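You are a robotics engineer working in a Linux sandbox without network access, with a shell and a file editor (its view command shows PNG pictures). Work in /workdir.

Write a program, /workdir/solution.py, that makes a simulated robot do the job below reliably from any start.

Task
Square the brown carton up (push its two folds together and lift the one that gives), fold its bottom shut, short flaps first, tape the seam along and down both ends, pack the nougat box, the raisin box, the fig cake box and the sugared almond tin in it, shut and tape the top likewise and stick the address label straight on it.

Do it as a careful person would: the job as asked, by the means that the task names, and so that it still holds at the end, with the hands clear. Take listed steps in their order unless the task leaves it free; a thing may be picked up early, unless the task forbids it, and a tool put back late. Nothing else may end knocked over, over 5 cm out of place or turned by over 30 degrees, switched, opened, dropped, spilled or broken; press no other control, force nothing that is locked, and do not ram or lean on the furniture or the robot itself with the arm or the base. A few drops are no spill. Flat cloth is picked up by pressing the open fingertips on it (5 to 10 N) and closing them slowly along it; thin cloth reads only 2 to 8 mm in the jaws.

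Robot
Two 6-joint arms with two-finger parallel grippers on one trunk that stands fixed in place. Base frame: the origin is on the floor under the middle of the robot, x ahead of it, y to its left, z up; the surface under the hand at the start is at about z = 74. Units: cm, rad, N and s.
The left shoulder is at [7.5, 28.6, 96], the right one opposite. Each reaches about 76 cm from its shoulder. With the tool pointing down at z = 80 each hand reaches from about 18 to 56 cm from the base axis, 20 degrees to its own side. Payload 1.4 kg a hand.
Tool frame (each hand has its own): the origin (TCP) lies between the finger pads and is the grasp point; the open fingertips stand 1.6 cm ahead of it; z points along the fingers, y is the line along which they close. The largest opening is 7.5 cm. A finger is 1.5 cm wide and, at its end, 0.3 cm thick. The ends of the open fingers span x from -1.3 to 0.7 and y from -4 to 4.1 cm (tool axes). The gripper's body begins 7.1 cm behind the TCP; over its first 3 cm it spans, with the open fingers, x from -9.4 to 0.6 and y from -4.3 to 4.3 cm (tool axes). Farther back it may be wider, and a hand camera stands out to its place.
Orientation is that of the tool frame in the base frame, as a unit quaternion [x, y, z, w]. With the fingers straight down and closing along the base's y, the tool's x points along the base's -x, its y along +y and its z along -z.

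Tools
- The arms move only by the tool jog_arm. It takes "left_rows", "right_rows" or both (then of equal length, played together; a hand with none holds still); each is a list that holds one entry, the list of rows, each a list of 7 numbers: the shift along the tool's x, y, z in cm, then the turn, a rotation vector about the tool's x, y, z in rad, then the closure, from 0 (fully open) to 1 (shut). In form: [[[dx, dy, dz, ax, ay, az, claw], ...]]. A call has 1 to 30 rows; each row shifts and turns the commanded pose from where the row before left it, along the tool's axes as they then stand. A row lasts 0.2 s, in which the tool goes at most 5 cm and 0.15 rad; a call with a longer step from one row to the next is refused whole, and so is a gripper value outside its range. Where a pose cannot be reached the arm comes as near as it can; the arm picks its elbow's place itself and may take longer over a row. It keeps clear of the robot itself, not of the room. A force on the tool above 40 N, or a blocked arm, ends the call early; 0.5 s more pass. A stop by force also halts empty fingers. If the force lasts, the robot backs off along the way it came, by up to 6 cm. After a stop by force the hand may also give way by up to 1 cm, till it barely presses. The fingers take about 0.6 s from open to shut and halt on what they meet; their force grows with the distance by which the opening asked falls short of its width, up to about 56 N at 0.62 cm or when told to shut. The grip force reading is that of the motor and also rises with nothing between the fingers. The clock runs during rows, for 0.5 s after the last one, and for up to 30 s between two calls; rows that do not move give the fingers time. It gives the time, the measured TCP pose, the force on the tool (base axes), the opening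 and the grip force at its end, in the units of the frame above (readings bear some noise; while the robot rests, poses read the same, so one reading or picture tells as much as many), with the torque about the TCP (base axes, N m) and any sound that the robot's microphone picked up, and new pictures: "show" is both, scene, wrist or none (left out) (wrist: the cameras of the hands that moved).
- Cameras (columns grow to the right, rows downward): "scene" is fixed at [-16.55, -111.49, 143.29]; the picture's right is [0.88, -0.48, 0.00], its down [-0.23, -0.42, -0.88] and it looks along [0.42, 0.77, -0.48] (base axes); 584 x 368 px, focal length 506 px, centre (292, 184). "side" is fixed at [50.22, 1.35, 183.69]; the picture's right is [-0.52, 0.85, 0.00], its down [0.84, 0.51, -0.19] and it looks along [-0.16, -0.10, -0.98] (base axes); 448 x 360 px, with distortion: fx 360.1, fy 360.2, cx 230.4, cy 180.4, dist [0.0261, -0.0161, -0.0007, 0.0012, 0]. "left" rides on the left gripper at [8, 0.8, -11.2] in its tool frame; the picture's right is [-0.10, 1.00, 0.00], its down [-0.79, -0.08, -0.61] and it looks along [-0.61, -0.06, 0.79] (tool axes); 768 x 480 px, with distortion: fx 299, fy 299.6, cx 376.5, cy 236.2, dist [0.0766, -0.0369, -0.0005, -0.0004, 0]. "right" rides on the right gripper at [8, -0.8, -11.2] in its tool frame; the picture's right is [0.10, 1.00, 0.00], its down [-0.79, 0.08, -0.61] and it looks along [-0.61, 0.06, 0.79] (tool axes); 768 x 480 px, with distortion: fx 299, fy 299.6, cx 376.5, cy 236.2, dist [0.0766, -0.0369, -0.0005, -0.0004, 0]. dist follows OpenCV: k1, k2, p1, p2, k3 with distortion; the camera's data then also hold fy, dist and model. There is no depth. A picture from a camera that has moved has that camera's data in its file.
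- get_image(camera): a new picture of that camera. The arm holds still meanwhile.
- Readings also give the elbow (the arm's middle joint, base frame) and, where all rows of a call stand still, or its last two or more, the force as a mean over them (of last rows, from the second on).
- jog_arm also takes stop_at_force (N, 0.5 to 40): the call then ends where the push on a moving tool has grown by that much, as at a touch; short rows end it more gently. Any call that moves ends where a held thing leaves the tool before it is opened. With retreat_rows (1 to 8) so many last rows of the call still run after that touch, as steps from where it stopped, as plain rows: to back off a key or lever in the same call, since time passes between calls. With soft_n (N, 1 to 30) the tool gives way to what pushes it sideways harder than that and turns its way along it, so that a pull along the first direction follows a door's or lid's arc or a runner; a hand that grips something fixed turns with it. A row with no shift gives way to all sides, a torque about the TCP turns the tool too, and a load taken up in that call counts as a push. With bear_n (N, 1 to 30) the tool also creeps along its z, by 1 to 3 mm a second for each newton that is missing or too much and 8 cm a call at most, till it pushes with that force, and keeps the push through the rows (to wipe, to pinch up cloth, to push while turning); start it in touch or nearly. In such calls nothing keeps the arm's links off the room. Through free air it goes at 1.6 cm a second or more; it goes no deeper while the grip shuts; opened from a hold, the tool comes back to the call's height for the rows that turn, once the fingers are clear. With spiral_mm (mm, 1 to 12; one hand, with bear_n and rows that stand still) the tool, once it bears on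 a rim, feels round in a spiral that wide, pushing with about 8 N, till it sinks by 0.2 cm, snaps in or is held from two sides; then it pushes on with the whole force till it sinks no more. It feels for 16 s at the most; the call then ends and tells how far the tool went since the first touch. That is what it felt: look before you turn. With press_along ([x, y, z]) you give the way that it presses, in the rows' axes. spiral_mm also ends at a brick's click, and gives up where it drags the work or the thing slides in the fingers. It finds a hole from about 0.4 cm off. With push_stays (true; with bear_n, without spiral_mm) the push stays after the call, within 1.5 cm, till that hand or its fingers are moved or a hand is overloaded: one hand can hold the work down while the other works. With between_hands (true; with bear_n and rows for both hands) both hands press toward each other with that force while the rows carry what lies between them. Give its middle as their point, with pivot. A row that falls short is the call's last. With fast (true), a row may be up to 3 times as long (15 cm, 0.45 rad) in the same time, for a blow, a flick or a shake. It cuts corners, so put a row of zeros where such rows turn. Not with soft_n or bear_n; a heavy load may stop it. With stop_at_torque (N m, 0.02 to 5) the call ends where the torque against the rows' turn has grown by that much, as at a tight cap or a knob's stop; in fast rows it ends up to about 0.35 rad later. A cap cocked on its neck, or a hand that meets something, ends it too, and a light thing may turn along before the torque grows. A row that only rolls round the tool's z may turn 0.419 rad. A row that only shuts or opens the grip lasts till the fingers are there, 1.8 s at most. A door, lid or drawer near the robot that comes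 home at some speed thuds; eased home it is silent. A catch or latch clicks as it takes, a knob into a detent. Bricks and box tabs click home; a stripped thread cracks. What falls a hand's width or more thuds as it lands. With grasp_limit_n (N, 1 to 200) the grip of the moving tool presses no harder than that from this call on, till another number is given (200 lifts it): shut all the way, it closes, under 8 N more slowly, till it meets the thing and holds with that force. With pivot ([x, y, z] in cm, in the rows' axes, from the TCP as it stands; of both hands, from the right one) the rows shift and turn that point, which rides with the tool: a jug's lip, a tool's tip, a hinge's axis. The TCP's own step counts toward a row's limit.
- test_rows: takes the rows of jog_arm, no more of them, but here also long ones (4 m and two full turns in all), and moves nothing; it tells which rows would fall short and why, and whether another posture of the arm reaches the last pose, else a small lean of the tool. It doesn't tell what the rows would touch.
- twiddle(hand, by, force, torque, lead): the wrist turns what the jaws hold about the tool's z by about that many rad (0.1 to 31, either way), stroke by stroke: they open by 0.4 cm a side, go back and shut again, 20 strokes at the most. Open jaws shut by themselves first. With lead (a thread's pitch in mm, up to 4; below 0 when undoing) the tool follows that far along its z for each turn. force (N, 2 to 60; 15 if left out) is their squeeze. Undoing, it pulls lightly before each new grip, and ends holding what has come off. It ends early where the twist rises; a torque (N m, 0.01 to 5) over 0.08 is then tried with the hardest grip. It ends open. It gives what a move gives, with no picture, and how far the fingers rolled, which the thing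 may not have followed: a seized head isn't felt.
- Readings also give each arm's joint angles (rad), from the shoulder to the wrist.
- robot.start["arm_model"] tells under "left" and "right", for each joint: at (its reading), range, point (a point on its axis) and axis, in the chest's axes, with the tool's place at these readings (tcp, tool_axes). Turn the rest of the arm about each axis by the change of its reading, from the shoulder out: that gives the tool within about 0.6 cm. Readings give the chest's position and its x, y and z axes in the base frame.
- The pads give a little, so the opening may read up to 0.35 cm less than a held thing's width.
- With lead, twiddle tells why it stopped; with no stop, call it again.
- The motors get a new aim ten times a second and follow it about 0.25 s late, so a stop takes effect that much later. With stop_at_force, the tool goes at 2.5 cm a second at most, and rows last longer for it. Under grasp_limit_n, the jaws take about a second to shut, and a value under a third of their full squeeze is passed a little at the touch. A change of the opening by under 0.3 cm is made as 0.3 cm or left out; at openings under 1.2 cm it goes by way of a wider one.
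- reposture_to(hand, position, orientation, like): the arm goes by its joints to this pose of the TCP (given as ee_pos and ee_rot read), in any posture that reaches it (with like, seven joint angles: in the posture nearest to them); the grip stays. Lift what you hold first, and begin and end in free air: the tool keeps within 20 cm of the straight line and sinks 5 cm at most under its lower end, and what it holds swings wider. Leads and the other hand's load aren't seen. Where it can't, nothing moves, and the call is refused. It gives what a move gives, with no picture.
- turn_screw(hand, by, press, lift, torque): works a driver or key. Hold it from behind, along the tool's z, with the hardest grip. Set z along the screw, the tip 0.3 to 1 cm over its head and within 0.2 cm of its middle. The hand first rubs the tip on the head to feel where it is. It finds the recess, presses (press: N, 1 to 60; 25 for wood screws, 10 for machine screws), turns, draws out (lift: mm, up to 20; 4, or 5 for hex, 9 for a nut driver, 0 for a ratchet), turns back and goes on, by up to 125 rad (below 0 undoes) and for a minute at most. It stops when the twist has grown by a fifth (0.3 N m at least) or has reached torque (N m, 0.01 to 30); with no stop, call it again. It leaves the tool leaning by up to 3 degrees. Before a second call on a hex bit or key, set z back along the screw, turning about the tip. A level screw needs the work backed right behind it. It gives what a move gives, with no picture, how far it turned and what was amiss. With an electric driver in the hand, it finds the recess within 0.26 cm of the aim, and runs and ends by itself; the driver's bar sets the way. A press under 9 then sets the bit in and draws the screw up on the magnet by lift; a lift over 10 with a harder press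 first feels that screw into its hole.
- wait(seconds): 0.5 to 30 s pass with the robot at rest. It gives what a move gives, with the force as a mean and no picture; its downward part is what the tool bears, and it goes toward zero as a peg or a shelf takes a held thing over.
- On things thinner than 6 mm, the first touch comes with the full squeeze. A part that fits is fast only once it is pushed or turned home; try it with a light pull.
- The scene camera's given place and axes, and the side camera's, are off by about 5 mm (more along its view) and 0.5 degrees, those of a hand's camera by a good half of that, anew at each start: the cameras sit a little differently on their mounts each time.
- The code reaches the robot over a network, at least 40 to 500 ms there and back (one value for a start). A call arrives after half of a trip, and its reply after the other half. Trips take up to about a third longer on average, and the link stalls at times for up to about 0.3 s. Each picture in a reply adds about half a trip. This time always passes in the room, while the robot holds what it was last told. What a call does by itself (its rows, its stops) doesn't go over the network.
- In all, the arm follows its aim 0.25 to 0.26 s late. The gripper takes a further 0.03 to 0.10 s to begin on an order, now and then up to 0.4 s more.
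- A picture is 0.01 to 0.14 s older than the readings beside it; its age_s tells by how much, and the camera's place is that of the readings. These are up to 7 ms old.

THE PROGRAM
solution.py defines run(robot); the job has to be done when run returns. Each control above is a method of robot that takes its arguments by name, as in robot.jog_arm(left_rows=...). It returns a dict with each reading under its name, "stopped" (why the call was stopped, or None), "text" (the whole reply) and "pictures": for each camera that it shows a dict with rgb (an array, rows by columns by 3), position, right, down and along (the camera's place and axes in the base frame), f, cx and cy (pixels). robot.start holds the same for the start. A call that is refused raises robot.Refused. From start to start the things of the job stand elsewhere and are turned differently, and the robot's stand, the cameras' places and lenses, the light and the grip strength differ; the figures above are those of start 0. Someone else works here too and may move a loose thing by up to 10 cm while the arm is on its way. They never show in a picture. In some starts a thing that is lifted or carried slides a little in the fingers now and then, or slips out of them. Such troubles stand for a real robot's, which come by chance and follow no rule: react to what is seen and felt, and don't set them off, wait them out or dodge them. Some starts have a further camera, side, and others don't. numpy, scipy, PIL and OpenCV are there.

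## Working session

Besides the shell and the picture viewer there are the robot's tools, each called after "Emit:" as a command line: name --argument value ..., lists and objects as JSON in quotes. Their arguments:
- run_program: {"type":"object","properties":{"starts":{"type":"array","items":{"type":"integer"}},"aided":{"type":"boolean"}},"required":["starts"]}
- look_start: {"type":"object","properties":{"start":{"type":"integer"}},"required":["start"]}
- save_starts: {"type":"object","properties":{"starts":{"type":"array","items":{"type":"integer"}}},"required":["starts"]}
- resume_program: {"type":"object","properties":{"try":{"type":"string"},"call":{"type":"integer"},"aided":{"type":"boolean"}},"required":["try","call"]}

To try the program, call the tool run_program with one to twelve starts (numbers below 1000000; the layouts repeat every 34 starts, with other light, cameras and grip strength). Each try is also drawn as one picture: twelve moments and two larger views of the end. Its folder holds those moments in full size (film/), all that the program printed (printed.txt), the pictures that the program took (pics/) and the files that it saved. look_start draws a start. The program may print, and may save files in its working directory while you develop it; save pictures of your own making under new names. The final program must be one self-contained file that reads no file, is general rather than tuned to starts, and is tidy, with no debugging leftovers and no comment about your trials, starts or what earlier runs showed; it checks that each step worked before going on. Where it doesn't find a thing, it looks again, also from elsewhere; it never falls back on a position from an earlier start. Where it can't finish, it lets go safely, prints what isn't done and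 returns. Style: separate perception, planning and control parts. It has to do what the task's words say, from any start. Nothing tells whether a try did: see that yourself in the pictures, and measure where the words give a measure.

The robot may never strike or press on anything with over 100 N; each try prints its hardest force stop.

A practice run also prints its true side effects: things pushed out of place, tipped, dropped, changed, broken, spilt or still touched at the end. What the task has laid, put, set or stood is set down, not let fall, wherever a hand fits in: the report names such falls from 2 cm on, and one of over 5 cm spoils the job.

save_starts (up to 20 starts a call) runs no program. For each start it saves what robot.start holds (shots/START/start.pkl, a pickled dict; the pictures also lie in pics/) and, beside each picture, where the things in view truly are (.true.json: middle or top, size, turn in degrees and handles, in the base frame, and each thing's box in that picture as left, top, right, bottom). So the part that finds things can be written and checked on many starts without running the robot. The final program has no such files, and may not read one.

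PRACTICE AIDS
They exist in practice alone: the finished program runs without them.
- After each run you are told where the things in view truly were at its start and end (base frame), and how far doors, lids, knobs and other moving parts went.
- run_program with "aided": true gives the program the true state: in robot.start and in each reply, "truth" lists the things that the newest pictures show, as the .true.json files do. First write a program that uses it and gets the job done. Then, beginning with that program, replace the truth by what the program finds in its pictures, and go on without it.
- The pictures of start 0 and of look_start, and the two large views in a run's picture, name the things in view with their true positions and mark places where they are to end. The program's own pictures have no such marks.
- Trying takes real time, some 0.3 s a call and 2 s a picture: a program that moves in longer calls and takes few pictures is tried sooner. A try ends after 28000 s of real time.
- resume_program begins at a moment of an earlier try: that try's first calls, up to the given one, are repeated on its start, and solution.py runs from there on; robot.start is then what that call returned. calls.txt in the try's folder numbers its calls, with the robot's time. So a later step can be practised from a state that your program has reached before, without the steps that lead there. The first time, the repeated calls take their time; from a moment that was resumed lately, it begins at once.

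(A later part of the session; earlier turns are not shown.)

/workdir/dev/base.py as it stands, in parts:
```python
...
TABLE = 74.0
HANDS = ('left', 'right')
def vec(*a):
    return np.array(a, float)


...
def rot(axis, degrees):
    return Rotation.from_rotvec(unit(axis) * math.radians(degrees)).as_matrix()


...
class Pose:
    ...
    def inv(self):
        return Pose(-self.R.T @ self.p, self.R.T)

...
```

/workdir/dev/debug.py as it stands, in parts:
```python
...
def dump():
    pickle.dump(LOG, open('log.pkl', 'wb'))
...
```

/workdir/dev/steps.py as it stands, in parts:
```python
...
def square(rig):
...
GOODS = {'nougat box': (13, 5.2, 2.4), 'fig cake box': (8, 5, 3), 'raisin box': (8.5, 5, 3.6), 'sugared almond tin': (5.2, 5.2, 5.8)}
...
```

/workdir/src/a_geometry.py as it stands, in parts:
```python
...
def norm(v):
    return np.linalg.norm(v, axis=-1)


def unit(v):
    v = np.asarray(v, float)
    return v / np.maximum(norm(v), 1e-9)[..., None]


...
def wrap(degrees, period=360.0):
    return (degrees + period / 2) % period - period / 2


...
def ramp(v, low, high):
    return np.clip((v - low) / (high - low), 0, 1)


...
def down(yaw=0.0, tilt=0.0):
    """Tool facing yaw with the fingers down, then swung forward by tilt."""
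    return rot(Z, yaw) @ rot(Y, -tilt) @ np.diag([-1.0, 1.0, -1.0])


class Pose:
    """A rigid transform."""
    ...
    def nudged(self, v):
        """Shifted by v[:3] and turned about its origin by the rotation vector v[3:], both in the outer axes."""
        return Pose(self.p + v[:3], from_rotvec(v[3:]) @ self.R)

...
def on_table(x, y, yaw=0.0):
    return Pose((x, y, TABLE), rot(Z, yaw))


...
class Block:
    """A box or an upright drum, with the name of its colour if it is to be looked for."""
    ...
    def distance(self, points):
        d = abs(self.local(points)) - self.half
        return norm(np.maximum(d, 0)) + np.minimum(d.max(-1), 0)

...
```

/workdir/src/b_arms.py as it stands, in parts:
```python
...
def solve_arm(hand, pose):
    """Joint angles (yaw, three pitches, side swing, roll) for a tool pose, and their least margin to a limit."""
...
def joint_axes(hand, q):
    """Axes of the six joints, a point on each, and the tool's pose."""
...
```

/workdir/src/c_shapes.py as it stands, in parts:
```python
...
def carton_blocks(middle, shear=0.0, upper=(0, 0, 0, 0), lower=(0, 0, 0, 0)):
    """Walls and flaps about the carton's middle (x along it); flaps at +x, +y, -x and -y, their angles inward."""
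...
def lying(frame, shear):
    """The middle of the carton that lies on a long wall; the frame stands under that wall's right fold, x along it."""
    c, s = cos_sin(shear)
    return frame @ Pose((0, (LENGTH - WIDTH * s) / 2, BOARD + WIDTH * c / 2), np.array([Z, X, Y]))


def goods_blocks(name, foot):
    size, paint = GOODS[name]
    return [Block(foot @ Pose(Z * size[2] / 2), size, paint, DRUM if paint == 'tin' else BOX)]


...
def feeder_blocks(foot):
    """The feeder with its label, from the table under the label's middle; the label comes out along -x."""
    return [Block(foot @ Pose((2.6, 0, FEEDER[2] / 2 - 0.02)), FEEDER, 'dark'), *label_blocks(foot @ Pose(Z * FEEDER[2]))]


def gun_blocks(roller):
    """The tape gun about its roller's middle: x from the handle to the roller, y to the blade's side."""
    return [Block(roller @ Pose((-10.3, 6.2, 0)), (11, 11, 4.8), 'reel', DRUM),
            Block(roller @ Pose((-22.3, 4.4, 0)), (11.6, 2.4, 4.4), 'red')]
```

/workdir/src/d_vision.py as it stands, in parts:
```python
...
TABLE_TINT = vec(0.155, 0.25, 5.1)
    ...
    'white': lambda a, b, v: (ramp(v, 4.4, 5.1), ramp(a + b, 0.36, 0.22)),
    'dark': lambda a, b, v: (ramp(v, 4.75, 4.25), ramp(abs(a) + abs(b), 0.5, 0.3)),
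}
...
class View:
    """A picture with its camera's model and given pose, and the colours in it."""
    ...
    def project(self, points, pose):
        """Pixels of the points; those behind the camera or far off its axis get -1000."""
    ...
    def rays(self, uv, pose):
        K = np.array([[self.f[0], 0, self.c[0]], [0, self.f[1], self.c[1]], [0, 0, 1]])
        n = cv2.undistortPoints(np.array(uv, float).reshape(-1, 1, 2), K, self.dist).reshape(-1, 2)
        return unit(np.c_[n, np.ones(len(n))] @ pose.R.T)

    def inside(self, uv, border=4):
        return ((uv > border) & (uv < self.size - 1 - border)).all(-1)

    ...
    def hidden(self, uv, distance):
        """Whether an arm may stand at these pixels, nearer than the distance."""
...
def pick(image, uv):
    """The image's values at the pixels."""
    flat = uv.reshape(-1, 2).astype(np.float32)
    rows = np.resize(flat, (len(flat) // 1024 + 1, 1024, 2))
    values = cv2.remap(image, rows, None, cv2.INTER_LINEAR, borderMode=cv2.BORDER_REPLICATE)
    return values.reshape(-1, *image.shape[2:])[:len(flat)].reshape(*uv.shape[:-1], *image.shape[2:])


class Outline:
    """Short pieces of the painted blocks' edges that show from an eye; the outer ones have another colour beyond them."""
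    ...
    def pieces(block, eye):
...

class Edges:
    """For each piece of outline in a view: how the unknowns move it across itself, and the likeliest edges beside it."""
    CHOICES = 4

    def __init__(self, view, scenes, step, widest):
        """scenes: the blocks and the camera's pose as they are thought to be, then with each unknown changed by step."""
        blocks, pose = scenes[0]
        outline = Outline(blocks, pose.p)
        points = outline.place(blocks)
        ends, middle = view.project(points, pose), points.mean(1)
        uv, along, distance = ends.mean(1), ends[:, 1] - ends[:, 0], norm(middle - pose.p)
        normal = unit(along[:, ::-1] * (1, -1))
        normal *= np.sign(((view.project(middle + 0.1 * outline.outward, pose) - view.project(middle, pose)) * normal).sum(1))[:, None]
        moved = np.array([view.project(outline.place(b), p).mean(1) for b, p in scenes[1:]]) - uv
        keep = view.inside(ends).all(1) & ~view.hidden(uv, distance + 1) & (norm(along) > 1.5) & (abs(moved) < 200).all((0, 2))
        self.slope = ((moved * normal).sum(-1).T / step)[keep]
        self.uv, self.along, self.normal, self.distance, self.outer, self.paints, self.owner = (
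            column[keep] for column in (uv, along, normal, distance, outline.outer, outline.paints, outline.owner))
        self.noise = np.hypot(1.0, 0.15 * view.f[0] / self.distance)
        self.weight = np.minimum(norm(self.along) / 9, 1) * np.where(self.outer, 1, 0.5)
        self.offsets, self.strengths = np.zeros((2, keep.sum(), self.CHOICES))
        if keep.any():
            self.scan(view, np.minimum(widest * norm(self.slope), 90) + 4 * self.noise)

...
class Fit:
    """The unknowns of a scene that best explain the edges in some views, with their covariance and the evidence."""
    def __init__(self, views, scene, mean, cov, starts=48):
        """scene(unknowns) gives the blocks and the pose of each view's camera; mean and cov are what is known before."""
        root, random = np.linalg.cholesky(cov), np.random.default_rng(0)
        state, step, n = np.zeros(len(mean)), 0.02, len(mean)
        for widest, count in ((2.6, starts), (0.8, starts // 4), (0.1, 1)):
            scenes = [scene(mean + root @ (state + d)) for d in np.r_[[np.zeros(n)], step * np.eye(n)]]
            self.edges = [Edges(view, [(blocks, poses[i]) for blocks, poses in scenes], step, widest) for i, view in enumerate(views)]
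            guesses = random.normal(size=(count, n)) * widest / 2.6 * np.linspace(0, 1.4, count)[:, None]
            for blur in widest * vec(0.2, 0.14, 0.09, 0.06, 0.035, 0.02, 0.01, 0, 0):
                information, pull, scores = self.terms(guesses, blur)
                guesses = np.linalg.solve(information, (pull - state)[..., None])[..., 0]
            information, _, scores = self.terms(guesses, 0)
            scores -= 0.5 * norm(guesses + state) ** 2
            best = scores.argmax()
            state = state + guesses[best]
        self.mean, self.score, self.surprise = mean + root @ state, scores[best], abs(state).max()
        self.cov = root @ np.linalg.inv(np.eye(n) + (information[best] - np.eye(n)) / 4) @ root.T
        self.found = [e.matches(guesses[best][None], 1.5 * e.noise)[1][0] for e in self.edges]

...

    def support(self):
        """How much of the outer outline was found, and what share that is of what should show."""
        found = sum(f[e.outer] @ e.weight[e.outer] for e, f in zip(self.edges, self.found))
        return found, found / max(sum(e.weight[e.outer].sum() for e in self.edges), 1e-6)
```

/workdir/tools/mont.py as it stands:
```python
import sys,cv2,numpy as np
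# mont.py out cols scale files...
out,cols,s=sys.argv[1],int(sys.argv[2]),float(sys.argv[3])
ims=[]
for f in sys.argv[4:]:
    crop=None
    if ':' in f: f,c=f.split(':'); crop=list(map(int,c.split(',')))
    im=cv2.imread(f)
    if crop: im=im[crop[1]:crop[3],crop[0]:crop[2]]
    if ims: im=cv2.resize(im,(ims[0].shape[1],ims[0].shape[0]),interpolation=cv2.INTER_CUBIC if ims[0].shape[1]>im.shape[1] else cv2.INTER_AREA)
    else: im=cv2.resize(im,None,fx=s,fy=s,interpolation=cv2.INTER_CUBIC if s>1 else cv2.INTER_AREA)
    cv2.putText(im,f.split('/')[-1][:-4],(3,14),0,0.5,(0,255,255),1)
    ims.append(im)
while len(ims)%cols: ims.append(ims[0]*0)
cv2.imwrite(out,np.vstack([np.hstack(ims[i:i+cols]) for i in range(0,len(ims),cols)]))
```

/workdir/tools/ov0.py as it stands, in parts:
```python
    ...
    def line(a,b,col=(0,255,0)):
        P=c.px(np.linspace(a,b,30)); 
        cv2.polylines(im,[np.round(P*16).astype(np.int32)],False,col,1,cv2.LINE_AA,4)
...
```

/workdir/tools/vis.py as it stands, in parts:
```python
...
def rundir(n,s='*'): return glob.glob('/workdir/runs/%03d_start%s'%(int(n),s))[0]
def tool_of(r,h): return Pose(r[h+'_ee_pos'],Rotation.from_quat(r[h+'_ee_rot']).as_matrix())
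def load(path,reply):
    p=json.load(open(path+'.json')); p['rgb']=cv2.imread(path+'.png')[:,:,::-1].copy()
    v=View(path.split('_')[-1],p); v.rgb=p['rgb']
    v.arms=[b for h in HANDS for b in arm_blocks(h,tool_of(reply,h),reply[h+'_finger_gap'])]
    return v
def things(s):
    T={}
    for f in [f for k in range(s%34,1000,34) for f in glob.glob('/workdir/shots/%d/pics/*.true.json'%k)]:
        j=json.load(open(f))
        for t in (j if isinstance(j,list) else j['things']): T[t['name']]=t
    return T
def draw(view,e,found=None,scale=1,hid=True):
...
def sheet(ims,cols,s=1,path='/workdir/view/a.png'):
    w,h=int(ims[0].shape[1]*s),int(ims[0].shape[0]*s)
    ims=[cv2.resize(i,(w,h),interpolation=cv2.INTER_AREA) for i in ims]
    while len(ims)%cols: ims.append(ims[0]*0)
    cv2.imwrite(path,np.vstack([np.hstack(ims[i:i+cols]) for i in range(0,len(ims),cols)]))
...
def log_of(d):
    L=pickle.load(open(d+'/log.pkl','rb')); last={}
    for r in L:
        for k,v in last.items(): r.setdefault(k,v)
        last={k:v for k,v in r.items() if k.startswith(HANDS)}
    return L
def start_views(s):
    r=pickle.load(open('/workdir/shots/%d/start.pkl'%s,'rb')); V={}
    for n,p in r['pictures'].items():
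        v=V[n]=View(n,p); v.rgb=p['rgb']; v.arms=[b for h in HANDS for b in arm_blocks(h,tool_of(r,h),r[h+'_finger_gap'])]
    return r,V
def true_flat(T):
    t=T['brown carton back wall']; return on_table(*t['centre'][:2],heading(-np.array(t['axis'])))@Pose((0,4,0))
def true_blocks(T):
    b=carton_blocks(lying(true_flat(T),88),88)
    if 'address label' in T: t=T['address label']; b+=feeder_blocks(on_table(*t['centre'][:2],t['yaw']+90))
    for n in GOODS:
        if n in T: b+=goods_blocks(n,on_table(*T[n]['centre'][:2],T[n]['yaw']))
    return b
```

```bash
cd /workdir
cat > tools/gun1.py <<'E'
exec(open('/workdir/tools/vis.py').read())
D=pickle.load(open('/tmp/cal.pkl','rb')); G=Pose((46.1,-43.6,76.9),rot(Z,10))@Pose((13.4,-5.25,0))
V=[]
for s in ('8','42','76'):
    d=rundir(96,s); L={r['call']:r for r in log_of(d)}
    for c in D:
        if c['s']!=s or c['sup'][1]<0.6: continue
        v=load('%s/c%03d_%s'%(d,c['call'],c['h']),L[c['call']]); tool=Pose(*c['tool']); v.true=tool.nudged(c['x'])@tool.inv()@v.pose
        uv=v.project(G@np.array([[0,0,0],[-10,6,0],[-22,4,0.]]),v.true)
        if (v.inside(uv)&~v.hidden(uv,99))[:2].all(): V.append(v); print(s,c['call'],v.true.p,end='; ')
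def ortho(v,w,s=14):
    g=np.stack([*np.meshgrid(np.arange(-30,4,1/s),np.arange(14,-5,-1/s))],-1); g=np.concatenate([g,np.full(g.shape[:2]+(1,),w)],-1)
    im=pick(v.rgb[:,:,::-1].copy(),v.project(G@g,v.true))
    for u in range(-30,4,5): cv2.line(im,((u+30)*s,0),((u+30)*s,999),(0,255,0),1)
    for u in range(-5,14,5): cv2.line(im,(0,(14-u)*s),(999,(14-u)*s),(0,255,0),1)
    return im
V.sort(key=lambda v:norm(v.true.p-G.p))
sheet([ortho(v,2.4) for v in V[:9]],3)
tops=set()
for s in range(34):
    T=things(s); tops|={t['foot_top_z'][0] for k,t in T.items() if k in GOODS}
print(tops, set(k for s in range(34) for k in things(s) if 'carton' not in k))
E
python3 tools/gun1.py
```

```text
8 10 [ 25.51  22.01 110.25]; 8 18 [26.78 33.25 92.7 ]; 8 31 [ 32.1   40.86 107.84]; 8 40 [ 28.12  42.54 102.77]; 8 56 [40.85 23.79 93.97]; 8 63 [28.65 -5.84 98.51]; 8 65 [ 23.9   24.24 101.69]; 8 81 [37.12 44.54 97.83]; 8 85 [ 32.61  39.98 108.67]; 8 93 [ 29.82  31.42 100.52]; 8 97 [30.95 34.46 96.97]; 8 101 [30.86 34.42 96.9 ]; 42 10 [ 25.31  21.75 110.63]; 42 18 [26.45 33.59 92.81]; 42 31 [ 31.7   41.12 108.16]; 42 40 [ 27.72  42.64 102.91]; 42 56 [40.74 24.14 93.93]; 42 63 [28.56 -5.87 98.76]; 42 65 [ 23.74  23.98 102.37]; 42 81 [36.78 45.09 97.91]; 42 85 [ 32.33  40.49 108.63]; 42 93 [ 29.72  31.34 100.94]; 42 97 [30.62 34.37 97.45]; 42 101 [30.61 34.35 97.18]; 76 10 [ 24.76  22.39 110.76]; 76 18 [26.41 34.21 92.81]; 76 31 [ 32.06  41.64 108.4 ]; 76 40 [ 27.85  43.46 102.81]; 76 56 [40.85 24.63 94.33]; 76 63 [28.58 -6.12 98.3 ]; 76 65 [ 23.25  24.66 102.25]; 76 81 [37.18 45.48 97.83]; 76 85 [ 32.48  40.85 109.07]; 76 93 [ 29.31  31.97 101.08]; 76 97 [30.34 35.08 97.48]; 76 101 [30.48 35.18 97.21]; {74.0} {'sugared almond tin', 'label feeder', 'fig cake box', 'raisin box', 'nougat box',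 'address label'}
```

```bash
cd /workdir; python3 tools/mont.py view/a.png 2 0.9 runs/031_start8/c002_right.png runs/093_start42/c540_right.png runs/031_start8/c013_left.png runs/093_start42/c533_left.png
```

```text
(no output)
```

View /workdir/view/a.png

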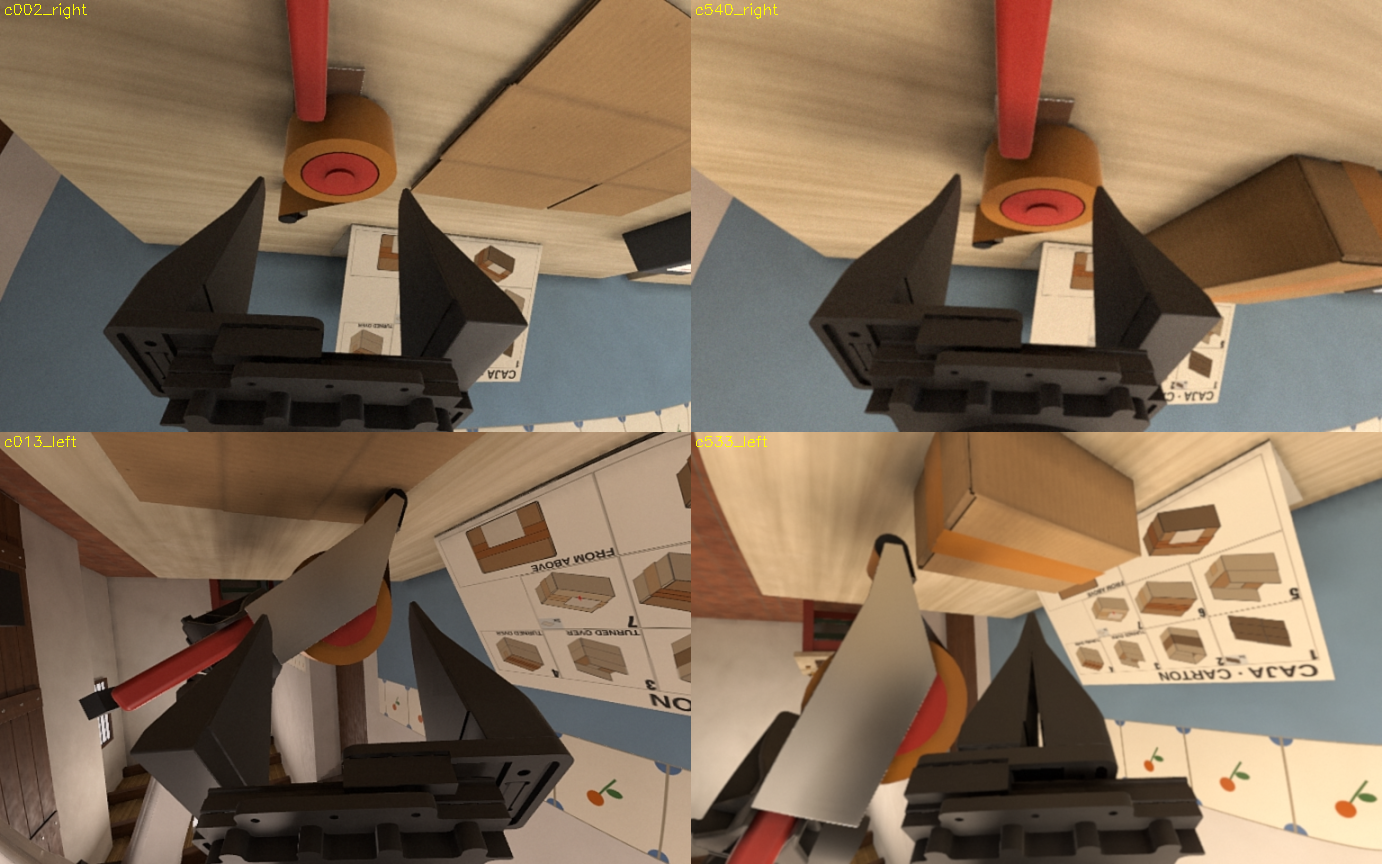

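```bash
cd /workdir; cat > tools/board1.py <<'E'
exec(open('/workdir/tools/vis.py').read())
from scipy import optimize
D=pickle.load(open('/tmp/cal.pkl','rb'))
V=[]
for s in ('76',):
    d=rundir(96,s); L={r['call']:r for r in log_of(d)}
    for c in D:
        if c['s']!=s or c['sup'][1]<0.6: continue
        v=load('%s/c%03d_%s'%(d,c['call'],c['h']),L[c['call']]); tool=Pose(*c['tool']); v.true=tool.nudged(c['x'])@tool.inv()@v.pose; V.append(v)
r,S=start_views(8)
for n in ('scene','side'):
    v=S[n]; f=Fit([v],lambda x:(true_blocks(things(8)),[v.pose.nudged(x)]),np.zeros(6),np.diag([.6]*3+[.009]*3)**2); v.true=v.pose.nudged(f.mean); V.append(v)
def tri(obs):
    A=np.zeros((3,3)); b=np.zeros(3)
    for v,uv in obs:
        d=v.rays([uv],v.true)[0]; M=np.eye(3)-np.outer(d,d); A+=M; b+=M@v.true.p
    return np.linalg.solve(A,b)
sc,sd=V[-2:]
print(tri([(sc,(423,123)),(sd,(1068-584,272))]), tri([(sc,(379,214)),(sd,(984-584,236))]), tri([(sc,(492,260)),(sd,(875-584,327))]))
print(sc.size,sd.size)
for v,uv in ((sc,(379,214)),(sc,(492,261))):
    d=v.rays([uv],v.true)[0]; print(v.true.p+d*(74.3-v.true.p[2])/d[2])
E
python3 tools/board1.py; python3 - <<'E'
exec(open('/workdir/tools/vis.py').read())
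for s in range(34):
    T=things(s)
    if 'label feeder' in T and 'address label' in T:
        l,f=T['address label'],T['label feeder']; print(s,(on_table(*l['centre'][:2],l['yaw']+90).inv()@np.array(f['centre'])).round(1),f['yaw']-l['yaw'],end='; ')
E
```

```text
[107.88  30.83  98.12] [96.9  35.96 64.99] [ 91.68 -19.39  67.1 ]
[584. 368.] [448. 360.]
[72.39  8.14 74.3 ]
[ 74.34 -34.03  74.3 ]
1 [ 2.5 -0.   3.7] 0.0; 4 [ 2.6 -0.   3.7] 0.0; 5 [ 2.6 -0.   3.7] 0.0; 6 [ 2.6 -0.1  3.7] 0.0; 7 [ 2.6 -0.   3.7] 0.0; 8 [2.6 0.  3.7] 0.0; 9 [ 2.6 -0.   3.7] 0.0; 12 [2.7 0.  3.7] 0.0; 18 [2.6 0.  3.7] 0.0; 21 [ 2.5 -0.   3.7] 0.0; 25 [2.6 0.  3.7] 0.0; 
```

```bash
cd /workdir; python3 - <<'E'
s=open('tools/board1.py').read()
s=s.replace("print(tri([(sc,(423,123))","k=vec(448/584,360/368)\nprint(tri([(sc,(423,123))").replace("(1068-584,272)","k*(1068-584,272)").replace("(984-584,236)","k*(984-584,236)").replace("(875-584,327)","k*(875-584,327)")
s+='''
for v in (sc,sd):
  for uv in ((395,200),(530,150),(480,250),(420,135)) if v is sc else ((310,250),(240,320),(340,280)):
    print(v.name,np.median(v.tint[uv[1]-2:uv[1]+3,uv[0]-2:uv[0]+3].reshape(-1,3),0))
'''
open('tools/board1.py','w').write(s)
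E
python3 tools/board1.py
```

```text
[ 87.04   8.6  100.16] [72.86  8.25 74.22] [ 72.87 -34.78  74.94]
[584. 368.] [448. 360.]
[72.39  8.14 74.3 ]
[ 74.34 -34.03  74.3 ]
scene [0.11 0.15 5.27]
scene [0.11 0.14 5.25]
scene [0.12 0.15 5.21]
scene [0.11 0.14 5.21]
side [0.09 0.14 5.24]
side [0.09 0.14 5.19]
side [0.08 0.13 5.28]
```

```bash
cd /workdir; cat >> src/c_shapes.py <<'E'


def table_blocks(corner):
    """The table's top, from its near left corner on."""
    return [Block(corner @ Pose((60, -90, -1.5)), (120, 180, 3), 'wood')]


def poster_blocks(foot):
    """The instruction board, from the middle of its lower edge."""
    return [Block(foot @ Pose(R=rot(Y, -61.5)) @ Pose((14.9, 0, -0.1)), (29.8, 42.6, 0.3), 'paper')]
E
python3 - <<'E'
s=open('/workdir/src/d_vision.py').read()
s=s.replace("""    'dark': lambda""","""    'paper': lambda a, b, v: (ramp(v, 4.4, 4.9), ramp(a + b, 0.38, 0.28), ramp(a + b, 0.05, 0.15)),
    'wood': lambda a, b, v: (ramp(v, 4.2, 4.7), ramp(a + b, 0.68, 0.5), ramp(a + b, 0.24, 0.34)),
    'dark': lambda""")
s+='''

def search(views, poses, blocks, places, yaws):
    """The place (x, y) and yaw at which the tops of the blocks, given about the origin, best suit the colours seen."""
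    probes = []
    for block in (block for block in blocks if block.paint):
        lid = Block(block.pose @ Pose(Z * block.half[2]), (*2 * block.half[:2], 0.02), block.paint, block.form)
        rim = np.array([np.mean(piece, 0) for piece, _ in Outline.pieces(lid, lid.pose @ (500 * Z))])
        rim = rim[::math.ceil(len(rim) / (16 + len(rim) / 4))]
        outward = unit((rim / lid.half) ** (9 if block.form is BOX else 1) * (1, 1, 0))
        probes.append((block.paint, lid.pose @ (rim - outward * min(1.5, 0.8 * lid.half[:2].min())), lid.pose @ (rim + outward * 1.6)))
    places = np.c_[places, np.zeros(len(places))]
    middle = probes[0][1].mean(0)
    if len(yaws) > 1 and norm(middle[:2]) < 3:
        ring = [places + middle + d for d in (0, 1.5 * X, -1.5 * X, 1.5 * Y, -1.5 * Y)]
        seen = [pick(view.paint(probes[0][0]), uv) * view.inside(uv)
                for view, pose in zip(views, poses) for uv in (view.project(points, pose) for points in ring)]
        places = places[np.argsort(-np.sum(seen, 0))[:int(100 + 2 * np.prod(blocks[0].half[:2]))]]
    best = (-1.0, None)
    for yaw in yaws:
        total, count = np.zeros((2, len(places)))
        for paint, inner, outer in probes:
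            points = places[:, None, None] + np.stack([inner, outer], 1) @ rot(Z, yaw).T
            for view, pose in zip(views, poses):
                uv = view.project(points, pose)
                shown = (view.inside(uv) & ~view.hidden(uv, norm(points - pose.p))).all(-1)
                total += (pick(view.paint(paint), uv) @ (1, -1) * shown).sum(1)
                count += shown.sum(1)
        scores = total / (count + 0.5 * sum(len(inner) for _, inner, _ in probes))
        best = max(best, (scores.max(), (*places[scores.argmax(), :2], yaw)), key=lambda found: found[0])
    return best
'''
open('/workdir/src/d_vision.py','w').write(s)
E
cat > src/e_world.py <<'E'


# ======================================================================================================================
# Perception: where the things are, and how far the hands and cameras are from their readings
# ======================================================================================================================
class Belief:
    """Named groups of numbers with their means and their joint covariance."""

    def __init__(self):
        self.mean, self.cov, self.slots = np.zeros(0), np.zeros((0, 0)), {}

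    def __getitem__(self, name):
        return self.mean[self.slots[name]]

    def set(self, name, mean, spread):
        """Forgets what was known of the group and begins anew."""
        if name not in self.slots or len(self.slots[name]) != len(mean):
            self.slots[name] = np.arange(len(mean)) + len(self.mean)
            self.mean, self.cov = np.pad(self.mean, (0, len(mean))), np.pad(self.cov, (0, len(mean)))
        at = self.slots[name]
        self.mean[at], self.cov[at], self.cov[:, at] = mean, 0, 0
        self.loosen(name, spread)

    def loosen(self, name, spread):
        self.cov[self.slots[name], self.slots[name]] += np.square(spread)

    def spread(self, name):
        return np.sqrt(np.diag(self.cov)[self.slots[name]])

    def rows(self, name, slope=None):
        """The rows that give the group, or a linear function of it, from all the numbers."""
        rows = np.eye(len(self.mean))[self.slots[name]]
        return rows if slope is None else slope @ rows

    def revise(self, rows, before, change, after):
        """A function of the numbers (plus noise) had the covariance before; it has now shifted and has that after."""
        gain = np.linalg.solve(before, rows @ self.cov).T
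        self.mean, self.cov = self.mean + gain @ change, self.cov + gain @ (after - before) @ gain.T


def hand_slope(hand, read):
    """Shift and turn of the tool for a unit of each flaw: six joints' zeros, the arm's foot shifted and tilted."""
    axes, origins, _ = joint_axes(hand, solve_arm(hand, read)[0])
    axes, origins = np.r_[axes, [X, Y]], np.r_[origins, origins[:1], origins[:1]]
    return np.r_[np.c_[np.cross(axes, read.p - origins).T, np.eye(3)], np.c_[axes.T, np.zeros((3, 3))]]


class World:
    """The things on the table, each a shape with some unknown numbers (x, y and yaw first), and the robot's flaws."""
    WOBBLE = vec(0.2, 0.2, 0.2, 0.007, 0.007, 0.007)

    def __init__(self):
        self.belief, self.shapes, self.casts = Belief(), {}, {}
        for name in ('scene', 'side'):
            self.belief.set(name, np.zeros(6), [0.6] * 3 + [0.009] * 3)
        for hand, side in zip(HANDS, (1, -1)):
            self.belief.set(hand + ' camera', np.zeros(6), [0.25] * 3 + [0.005] * 3)
            self.belief.set(hand, np.zeros(11), (0.015, 0.015, 0.015, 0.05, 0.04, 0.05, 0.012, 0.012, 1.3, 1.3, 1.3))
            for x, y, tilt in ((35, 25, 0), (45, 0, 30)):
                rows = self.belief.rows(hand, hand_slope(hand, Pose((x, y * side, 85), down(-20 * side, tilt)))[:3])
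                before, noise = rows @ self.belief.cov @ rows.T, 0.7 ** 2 * np.eye(3)
                self.belief.revise(rows, before, np.zeros(3), before @ np.linalg.solve(before + noise, noise))

    def tool(self, hand, read):
        """Where the tool is when it reads so."""
        return read.nudged(hand_slope(hand, read) @ self.belief[hand])

    def reading(self, hand, pose):
        """What the tool reads when it is there."""
        read = pose
        for _ in range(2):
            read = pose.nudged(-hand_slope(hand, read) @ self.belief[hand])
        return read

    def camera(self, view):
        """The camera's pose, the rows that give its shift and turn from the flaws, and its spread beyond that."""
        if view.name not in HANDS:
            return view.pose.nudged(self.belief[view.name]), self.belief.rows(view.name), self.WOBBLE / 8
        hand, tool = view.name, self.tool(view.name, view.tool)
        pose = tool @ (view.tool.inv() @ view.pose).nudged(self.belief[hand + ' camera'])
        carry = np.eye(6)
        carry[:3, 3:] = np.cross(np.eye(3), pose.p - tool.p).T
        rows = self.belief.rows(hand, carry @ hand_slope(hand, view.tool))
        return pose, rows + self.belief.rows(hand + ' camera', np.kron(np.eye(2), tool.R)), self.WOBBLE

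    def put(self, name, shape, numbers, spread):
        self.shapes[name] = shape
        self.belief.set(name, numbers, spread)

    def place(self, name):
        return on_table(*self.belief[name][:3])

    def blocks_of(self, name, numbers=None):
        numbers = self.belief[name] if numbers is None else numbers
        return self.shapes[name](on_table(*numbers[:3]), *numbers[3:])

    def blocks(self, *save):
        """The blocks of all that stands on the table, save the named things."""
        return [block for name in self.shapes if name not in (*save, 'table') for block in self.blocks_of(name)]

    def balance(self, view):
        """Takes the camera's colour cast from what the view shows of the table."""
        cast = self.casts.get(view.name, np.zeros(3))
        points = np.stack(np.meshgrid(np.arange(30, 70, 1.5), np.arange(-60, 42, 1.5), TABLE), -1).reshape(-1, 3)
        uv = view.project(points, self.camera(view)[0])
        tints = pick(view.tint, uv[view.inside(uv) & ~view.hidden(uv, 999)]) - TABLE_TINT
        for width in (0.2, 0.08):
            bare = (abs((tints - cast)[:, :2].sum(1)) < width) & (tints[:, 2] > -0.5)
            if bare.sum() > 150:
                cast = np.median(tints[bare], 0)
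        view.cast = self.casts[view.name] = cast

    def fit(self, views, names):
        """Fits the named things and the cameras to the views; gives the fit, which learn() takes over."""
        poses, camera_rows, wobbles = zip(*map(self.camera, views))
        cuts = np.cumsum([len(self.belief[name]) for name in names] + [6] * len(views))
        rows = np.vstack([self.belief.rows(name) for name in names] + list(camera_rows))
        mean = np.concatenate([self.belief[name] for name in names] + [np.zeros(6 * len(views))])
        cov = rows @ self.belief.cov @ rows.T + np.diag(np.concatenate([np.full(cuts[len(names) - 1], 0.01), *wobbles]) ** 2)
        rest = [Block(b.pose, 2 * b.half, None, b.form) for b in self.blocks(*names)]
        built = {}

        def scene(numbers):
            groups = np.split(numbers, cuts[:-1])
            keys = [(name, *group) for name, group in zip(names, groups)]
            built.update({key: self.blocks_of(key[0], key[1:]) for key in keys if key not in built})
            return [b for key in keys for b in built[key]] + rest, [p.nudged(v) for p, v in zip(poses, groups[len(names):])]

        fit = Fit(views, scene, mean, cov)
        fit.owners = np.array([name for name in names for _ in self.blocks_of(name)])
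        fit.numbers = dict(zip(names, np.split(fit.mean, cuts)))
        fit.revision = rows, cov, fit.mean - mean, fit.cov
        return fit

    def learn(self, fit):
        self.belief.revise(*fit.revision)

    def places(self, name):
        """The places on the table, a centimetre apart, that no other thing takes."""
        grid = np.stack(np.meshgrid(np.arange(18.0, 90), np.arange(-85.0, 62), TABLE + 1), -1).reshape(-1, 3)
        if 'table' in self.shapes:
            grid = grid[self.blocks_of('table')[0].distance(grid) < 1.5]
        for block in self.blocks(name):
            grid = grid[block.distance(grid) > 1]
        return grid[:, :2]

    def find(self, views, name, places=None):
        """Looks for a thing all over the table, or among the places; True if it is there."""
        shape, likeness, yaws, twins = LOOKS[name]
        places = self.places(name) if places is None else places
        score, numbers = search(views, [self.camera(view)[0] for view in views], likeness(on_table(0, 0)), places, yaws)
        if score < 0.2:
            return False
        fits = []
        for twin in twins:
            self.put(name, shape, vec(*numbers) + (0, 0, twin), (1.3, 1.3, 1.0 if len(yaws) == 1 else 6.0))
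            fits.append(self.fit(views, [name]))
        best = max(range(len(twins)), key=lambda i: fits[i].score)
        self.put(name, shape, vec(*numbers) + (0, 0, twins[best]), (1.3, 1.3, 1.0 if len(yaws) == 1 else 6.0))
        self.learn(fits[best])
        self.last = score, fits
        return True


def flat_carton(middle):
    return carton_blocks(lying(middle @ Pose(Y * -3.5), 88), 88)


def lying_gun(reel):
    return gun_blocks(reel @ Pose((10.3, -6.2, 2.9)))


def plain(shape, yaws, twins=(0,)):
    return shape, shape, yaws, twins


LOOKS = {
    'carton': (flat_carton, lambda at: [Block(at @ Pose(Z * 0.5), (24.4, 37.2, 1), 'brown')], range(-90, 90, 6), (0, 180)),
    'table': plain(table_blocks, [0]),
    'gun': plain(lying_gun, range(-180, 180, 10)),
    'poster': plain(poster_blocks, range(-24, 25, 6)),
    'feeder': (feeder_blocks, lambda at: feeder_blocks(at)[::-1], range(-180, 180, 12), (0,)),
    **{name: plain(lambda at, name=name: goods_blocks(name, at), range(-90, 90, 12)) for name in GOODS},
}
E
python3 - <<'E'
s=open('/workdir/src/d_vision.py').read()
old=s[s.index('class Edges:'):s.index("        points = outline.place(blocks)")]
s=s.replace('''    def __init__(self, view, scenes, step, widest):
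        """scenes: the blocks and the camera's pose as they are thought to be, then with each unknown changed by step."""''','''    def __init__(self, view, scenes, mix, widest):
        """scenes: the blocks and the camera's pose as believed, then with one unknown changed each; mix weighs these."""''')
s=s.replace("self.slope = ((moved * normal).sum(-1).T / step)[keep]","self.slope = (moved * normal).sum(-1).T[keep] @ mix")
s=s.replace("""        state, step, n = np.zeros(len(mean)), 0.02, len(mean)""","""        state, steps, n = np.zeros(len(mean)), 0.02 * np.sqrt(np.diag(cov)), len(mean)""")
s=s.replace("""            scenes = [scene(mean + root @ (state + d)) for d in np.r_[[np.zeros(n)], step * np.eye(n)]]
            self.edges = [Edges(view, [(blocks, poses[i]) for blocks, poses in scenes], step, widest) for i, view in enumerate(views)]""","""            scenes = [scene(mean + root @ state + change) for change in np.r_[[np.zeros(n)], np.diag(steps)]]
            self.edges = [Edges(view, [(blocks, poses[i]) for blocks, poses in scenes], root / steps[:, None], widest)
                          for i, view in enumerate(views)]""")
s=s.replace('''    def support(self):
        """How much of the outer outline was found, and what share that is of what should show."""
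        found = sum(f[e.outer] @ e.weight[e.outer] for e, f in zip(self.edges, self.found))
        return found, found / max(sum(e.weight[e.outer].sum() for e in self.edges), 1e-6)''','''    def support(self, name=None):
        """How much of the thing's outer outline was found, and what share that is of what should show."""
        weights = [e.weight * e.outer * (name is None or self.owners[e.owner] == name) for e in self.edges]
        found = sum(w @ f for w, f in zip(weights, self.found))
        return found, found / max(sum(w.sum() for w in weights), 1e-6)''')
open('/workdir/src/d_vision.py','w').write(s)
s=open('/workdir/tools/vis.py').read()
s=s.replace("v.rgb=p['rgb']\n    v.arms","v.rgb=p['rgb']; v.tool=tool_of(reply,v.name) if v.name in HANDS else None\n    v.arms").replace("v=V[n]=View(n,p);","v=V[n]=View(n,p); v.tool=tool_of(r,n) if n in HANDS else None;")
open('/workdir/tools/vis.py','w').write(s)
E
cat > tools/surv1.py <<'E'
exec(open('/workdir/tools/vis.py').read())
out={}
for s in eval(sys.argv[1]):
    T=things(s); r,V=start_views(s); t0=time.time()
    views=[v for n,v in V.items() if n!='side' or 'n' not in sys.argv[2]]; W=World(); line='%2d'%s
    for v in views: W.balance(v)
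    for name in ('carton','table','gun','poster','feeder',*GOODS):
        ok=W.find(views,name,np.stack(np.meshgrid(np.arange(12.,44),np.arange(30.,70)),-1).reshape(-1,2) if name=='table' else None)
        if not ok: line+=' %s:NONE'%name[:3]; continue
        line+=' %s %.1f'%(name[:3],W.last[0])+(' d%.0f'%abs(W.last[1][0].score-W.last[1][1].score) if name=='carton' else '')
    f=W.fit(views,list(W.shapes)); W.learn(f); line+=' |'
    for name in W.shapes:
        b=W.belief[name]; t=T.get('address label' if name=='feeder' else name)
        if name=='carton': F=true_flat(T)@Pose(Y*3.5); e=vec(*F.p[:2],F.yaw)
        elif t: e=vec(*t['centre'][:2],t['yaw']+90*(name=='feeder'))
        else: line+=' %s(%.0f %.0f %.0f)'%(name[0],*b); continue
        dy=0 if 'tin' in name else wrap(b[2]-e[2],180 if name in GOODS else 360)
        line+=' %.1f/%.0f'%(norm((b-e)[:2]),dy)
    print(line,'%.0fs'%(time.time()-t0)); out[s]={k:W.belief[k].copy() for k in W.shapes}
sheet([draw(v,e,g,768/v.size[0],False) for v,e,g in list(zip(views,f.edges,f.found))[::-1]],2,0.9)
pickle.dump(out,open('/tmp/surv_%s.pkl'%sys.argv[2],'wb'))
E
python3 tools/surv1.py "[0,1,2,8]" s
```

```text
 0 car 0.7 d26 tab 0.3 gun 0.6 pos 0.8 fee 0.4 nou 0.7 fig 0.8 rai 0.7 sug 0.6 | 0.5/-0 t(20 45 -0) g(44 -53 11) p(67 -23 -1) 0.3/-0 0.3/-1 0.2/-0 0.1/-0 0.5/0 5s
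 1 car 0.6 d13 tab 0.4 gun 0.5 pos 0.7 fee 0.4 nou 0.6 fig 0.7 rai 0.7 sug 0.7 | 0.5/-0 t(25 51 -0) g(50 -50 8) p(72 -23 -5) 0.9/-1 1.1/-1 0.8/0 0.9/0 1.4/0 5s
 2 car 0.6 d27 tab 0.4 gun 0.3 pos 0.7 fee 0.4 nou 0.5 fig 0.7 rai 0.6 sug 0.6 | 0.6/-0 t(24 35 0) g(49 -63 9) p(73 -33 -1) 0.3/1 0.5/-0 0.2/-0 0.7/0 0.2/0 4s
 8 car 0.7 d33 tab 0.3 gun 0.4 pos 0.7 fee 0.4 nou 0.6 fig 0.8 rai 0.7 sug 0.5 | 0.7/-0 t(25 55 -0) g(50 -44 8) p(73 -13 -1) 0.7/-1 0.6/-0 0.6/-1 0.4/-0 0.9/0 5s
```

View /workdir/view/a.png

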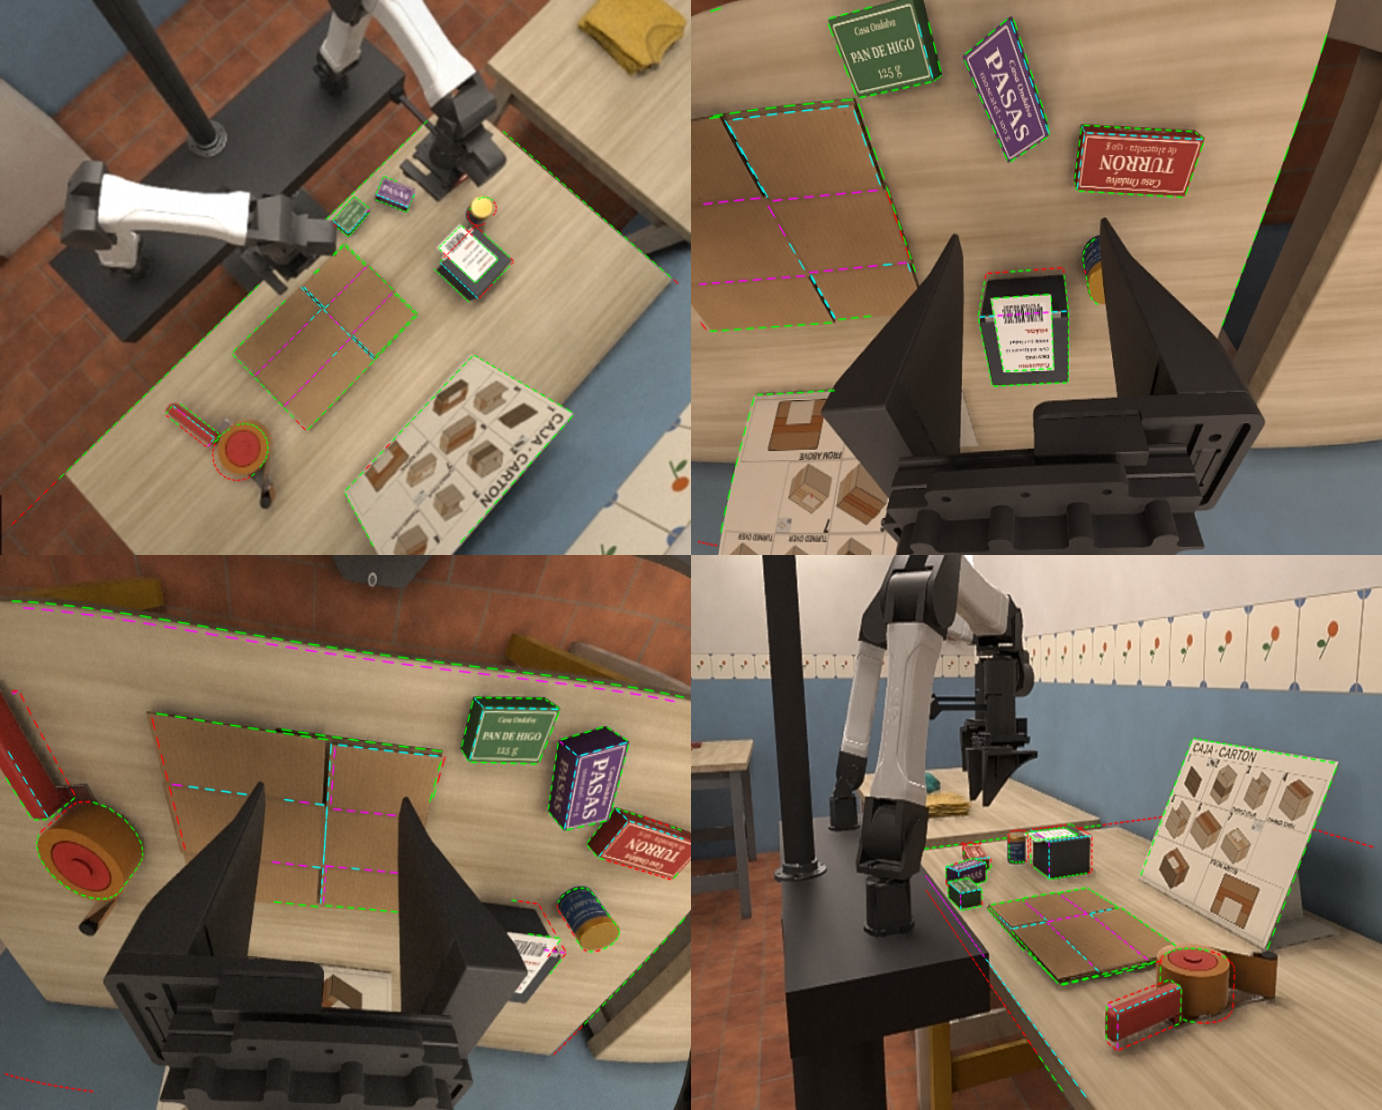

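```bash
cd /workdir; cat > tools/shape1.py <<'E'
exec(open('/workdir/tools/vis.py').read())
def gun(at,r,top,bot,hu0,hu1,hv,hw,ht,hb,ru,rv,rt):
    return [Block(at@Pose((0,0,(top+bot)/2)),(2*r,2*r,top-bot),'reel',DRUM),Block(at@Pose(((hu0+hu1)/2,hv,(ht+hb)/2)),(hu0-hu1,hw,ht-hb),'red'),
            Block(at@Pose((ru,rv,rt/2+.1)),(2.3,2.3,rt-.2),'dark',DRUM)]
def feeder(at,x0,x1,w,top,bot,ll,lw): return [Block(at@Pose(((x0+x1)/2,0,(top+bot)/2)),(x1-x0,w,top-bot),'dark'),Block(at@Pose(Z*7.55),(ll,lw,.02),'white')]
def poster(at,l,w,t): return [Block(at@Pose(R=rot(Y,-t))@Pose((l/2,0,-.1)),(l,w,.3),'paper')]
def table(at,t): return [Block(at@Pose((60,-90,-t/2)),(120,180,t),'wood')]
R={k:[] for k in ('gun','feeder','poster','table')}
for s in range(0,34,2):
    T=things(s); r,V=start_views(s); views=list(V.values()); W=World()
    for v in views: W.balance(v)
    F=true_flat(T)@Pose(Y*3.5); W.put('carton',flat_carton,(*F.p[:2],F.yaw),(.05,.05,.2))
    for n in GOODS:
        if n in T: W.put(n,LOOKS[n][0],(*T[n]['centre'][:2],T[n]['yaw']),(.05,.05,.4))
    W.learn(W.fit(views,list(W.shapes)))
    for name in ('table','gun','poster','feeder'): W.find(views,name,np.stack(np.meshgrid(np.arange(12.,44),np.arange(30.,70)),-1).reshape(-1,2) if name=='table' else None)
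    W.put('gun',gun,(*W.belief['gun'],5.3,5.3,.5,-6,-18,-1.8,2.3,5,.8,10.3,-6.2,5.4),(1,1,3,*[.4]*5,.02,*[.4]*3,.8,.8,.4))
    W.put('feeder',feeder,(*W.belief['feeder'],-3.2,8.5,12,7.5,.2,11.4,7.6),(.5,.5,2,*[.5]*5,.1,.1))
    W.put('poster',poster,(*W.belief['poster'],29.8,42.6,61.5),(.5,.5,1,.6,.6,2))
    W.put('table',table,(*W.belief['table'],3),(.5,.5,.5,1))
    f=W.fit(views,list(W.shapes))
    for k in R: R[k].append(f.numbers[k][2:])
for k in R: print(k,np.median(R[k],0),'\n   ',np.std(R[k],0))
sheet([draw(v,e,g,768/v.size[0],False) for v,e,g in list(zip(views,f.edges,f.found))[::-1]],2,0.9)
E
python3 tools/shape1.py
```

```text
gun [ 11.93   5.3    5.37   0.57  -6.28 -18.28  -1.8    2.3    4.68   0.48  10.34  -6.35   5.4 ] 
    [9.97 0.   0.11 0.11 0.14 0.14 0.   0.   0.28 0.28 0.25 0.2  0.  ]
feeder [-0.33 -3.22  8.48 12.    7.27 -0.03 11.4   7.6 ] 
    [63.67  0.38  0.38  0.    0.23  0.23  0.    0.  ]
poster [-0.05 30.83 42.6  60.39] 
    [4.28 0.6  0.   0.71]
table [0.21 3.68] 
    [0.1  0.99]
```

```bash
cd /workdir; cat > /tmp/p.py <<'E'
s=open('tools/shape1.py').read()
s=s.replace("R={k:[]","""_oi=Outline.__init__
def oi(self,blocks,eye):
    self.h=np.array([b.half for b in blocks]); _oi(self,blocks,eye)
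def place(self,blocks):
    R,p,h=np.array([b.pose.R for b in blocks]),np.array([b.pose.p for b in blocks]),np.array([b.half for b in blocks])
    return (self.ends*(h/self.h)[self.owner,None])@R[self.owner].transpose(0,2,1)+p[self.owner,None]
Outline.__init__,Outline.place=oi,place
R={k:[]""")
open('tools/shape1.py','w').write(s)
E
python3 /tmp/p.py; python3 tools/shape1.py
```

```text
gun [ 12.86   5.13   5.4    0.42  -6.17 -18.34  -1.8    1.93   4.51   1.6   10.39  -6.25   5.4 ] 
    [10.16  0.08  0.16  0.13  0.13  0.24  0.    0.13  0.16  0.23  0.23  0.21  0.  ]
feeder [-0.42 -2.42  8.36 11.67  7.31  0.37 11.48  7.74] 
    [63.84  0.37  0.2   0.11  0.17  0.2   0.04  0.05]
poster [-0.08 30.24 42.35 60.78] 
    [4.25 0.16 0.21 0.36]
table [0.21 0.47] 
    [0.09 0.58]
```

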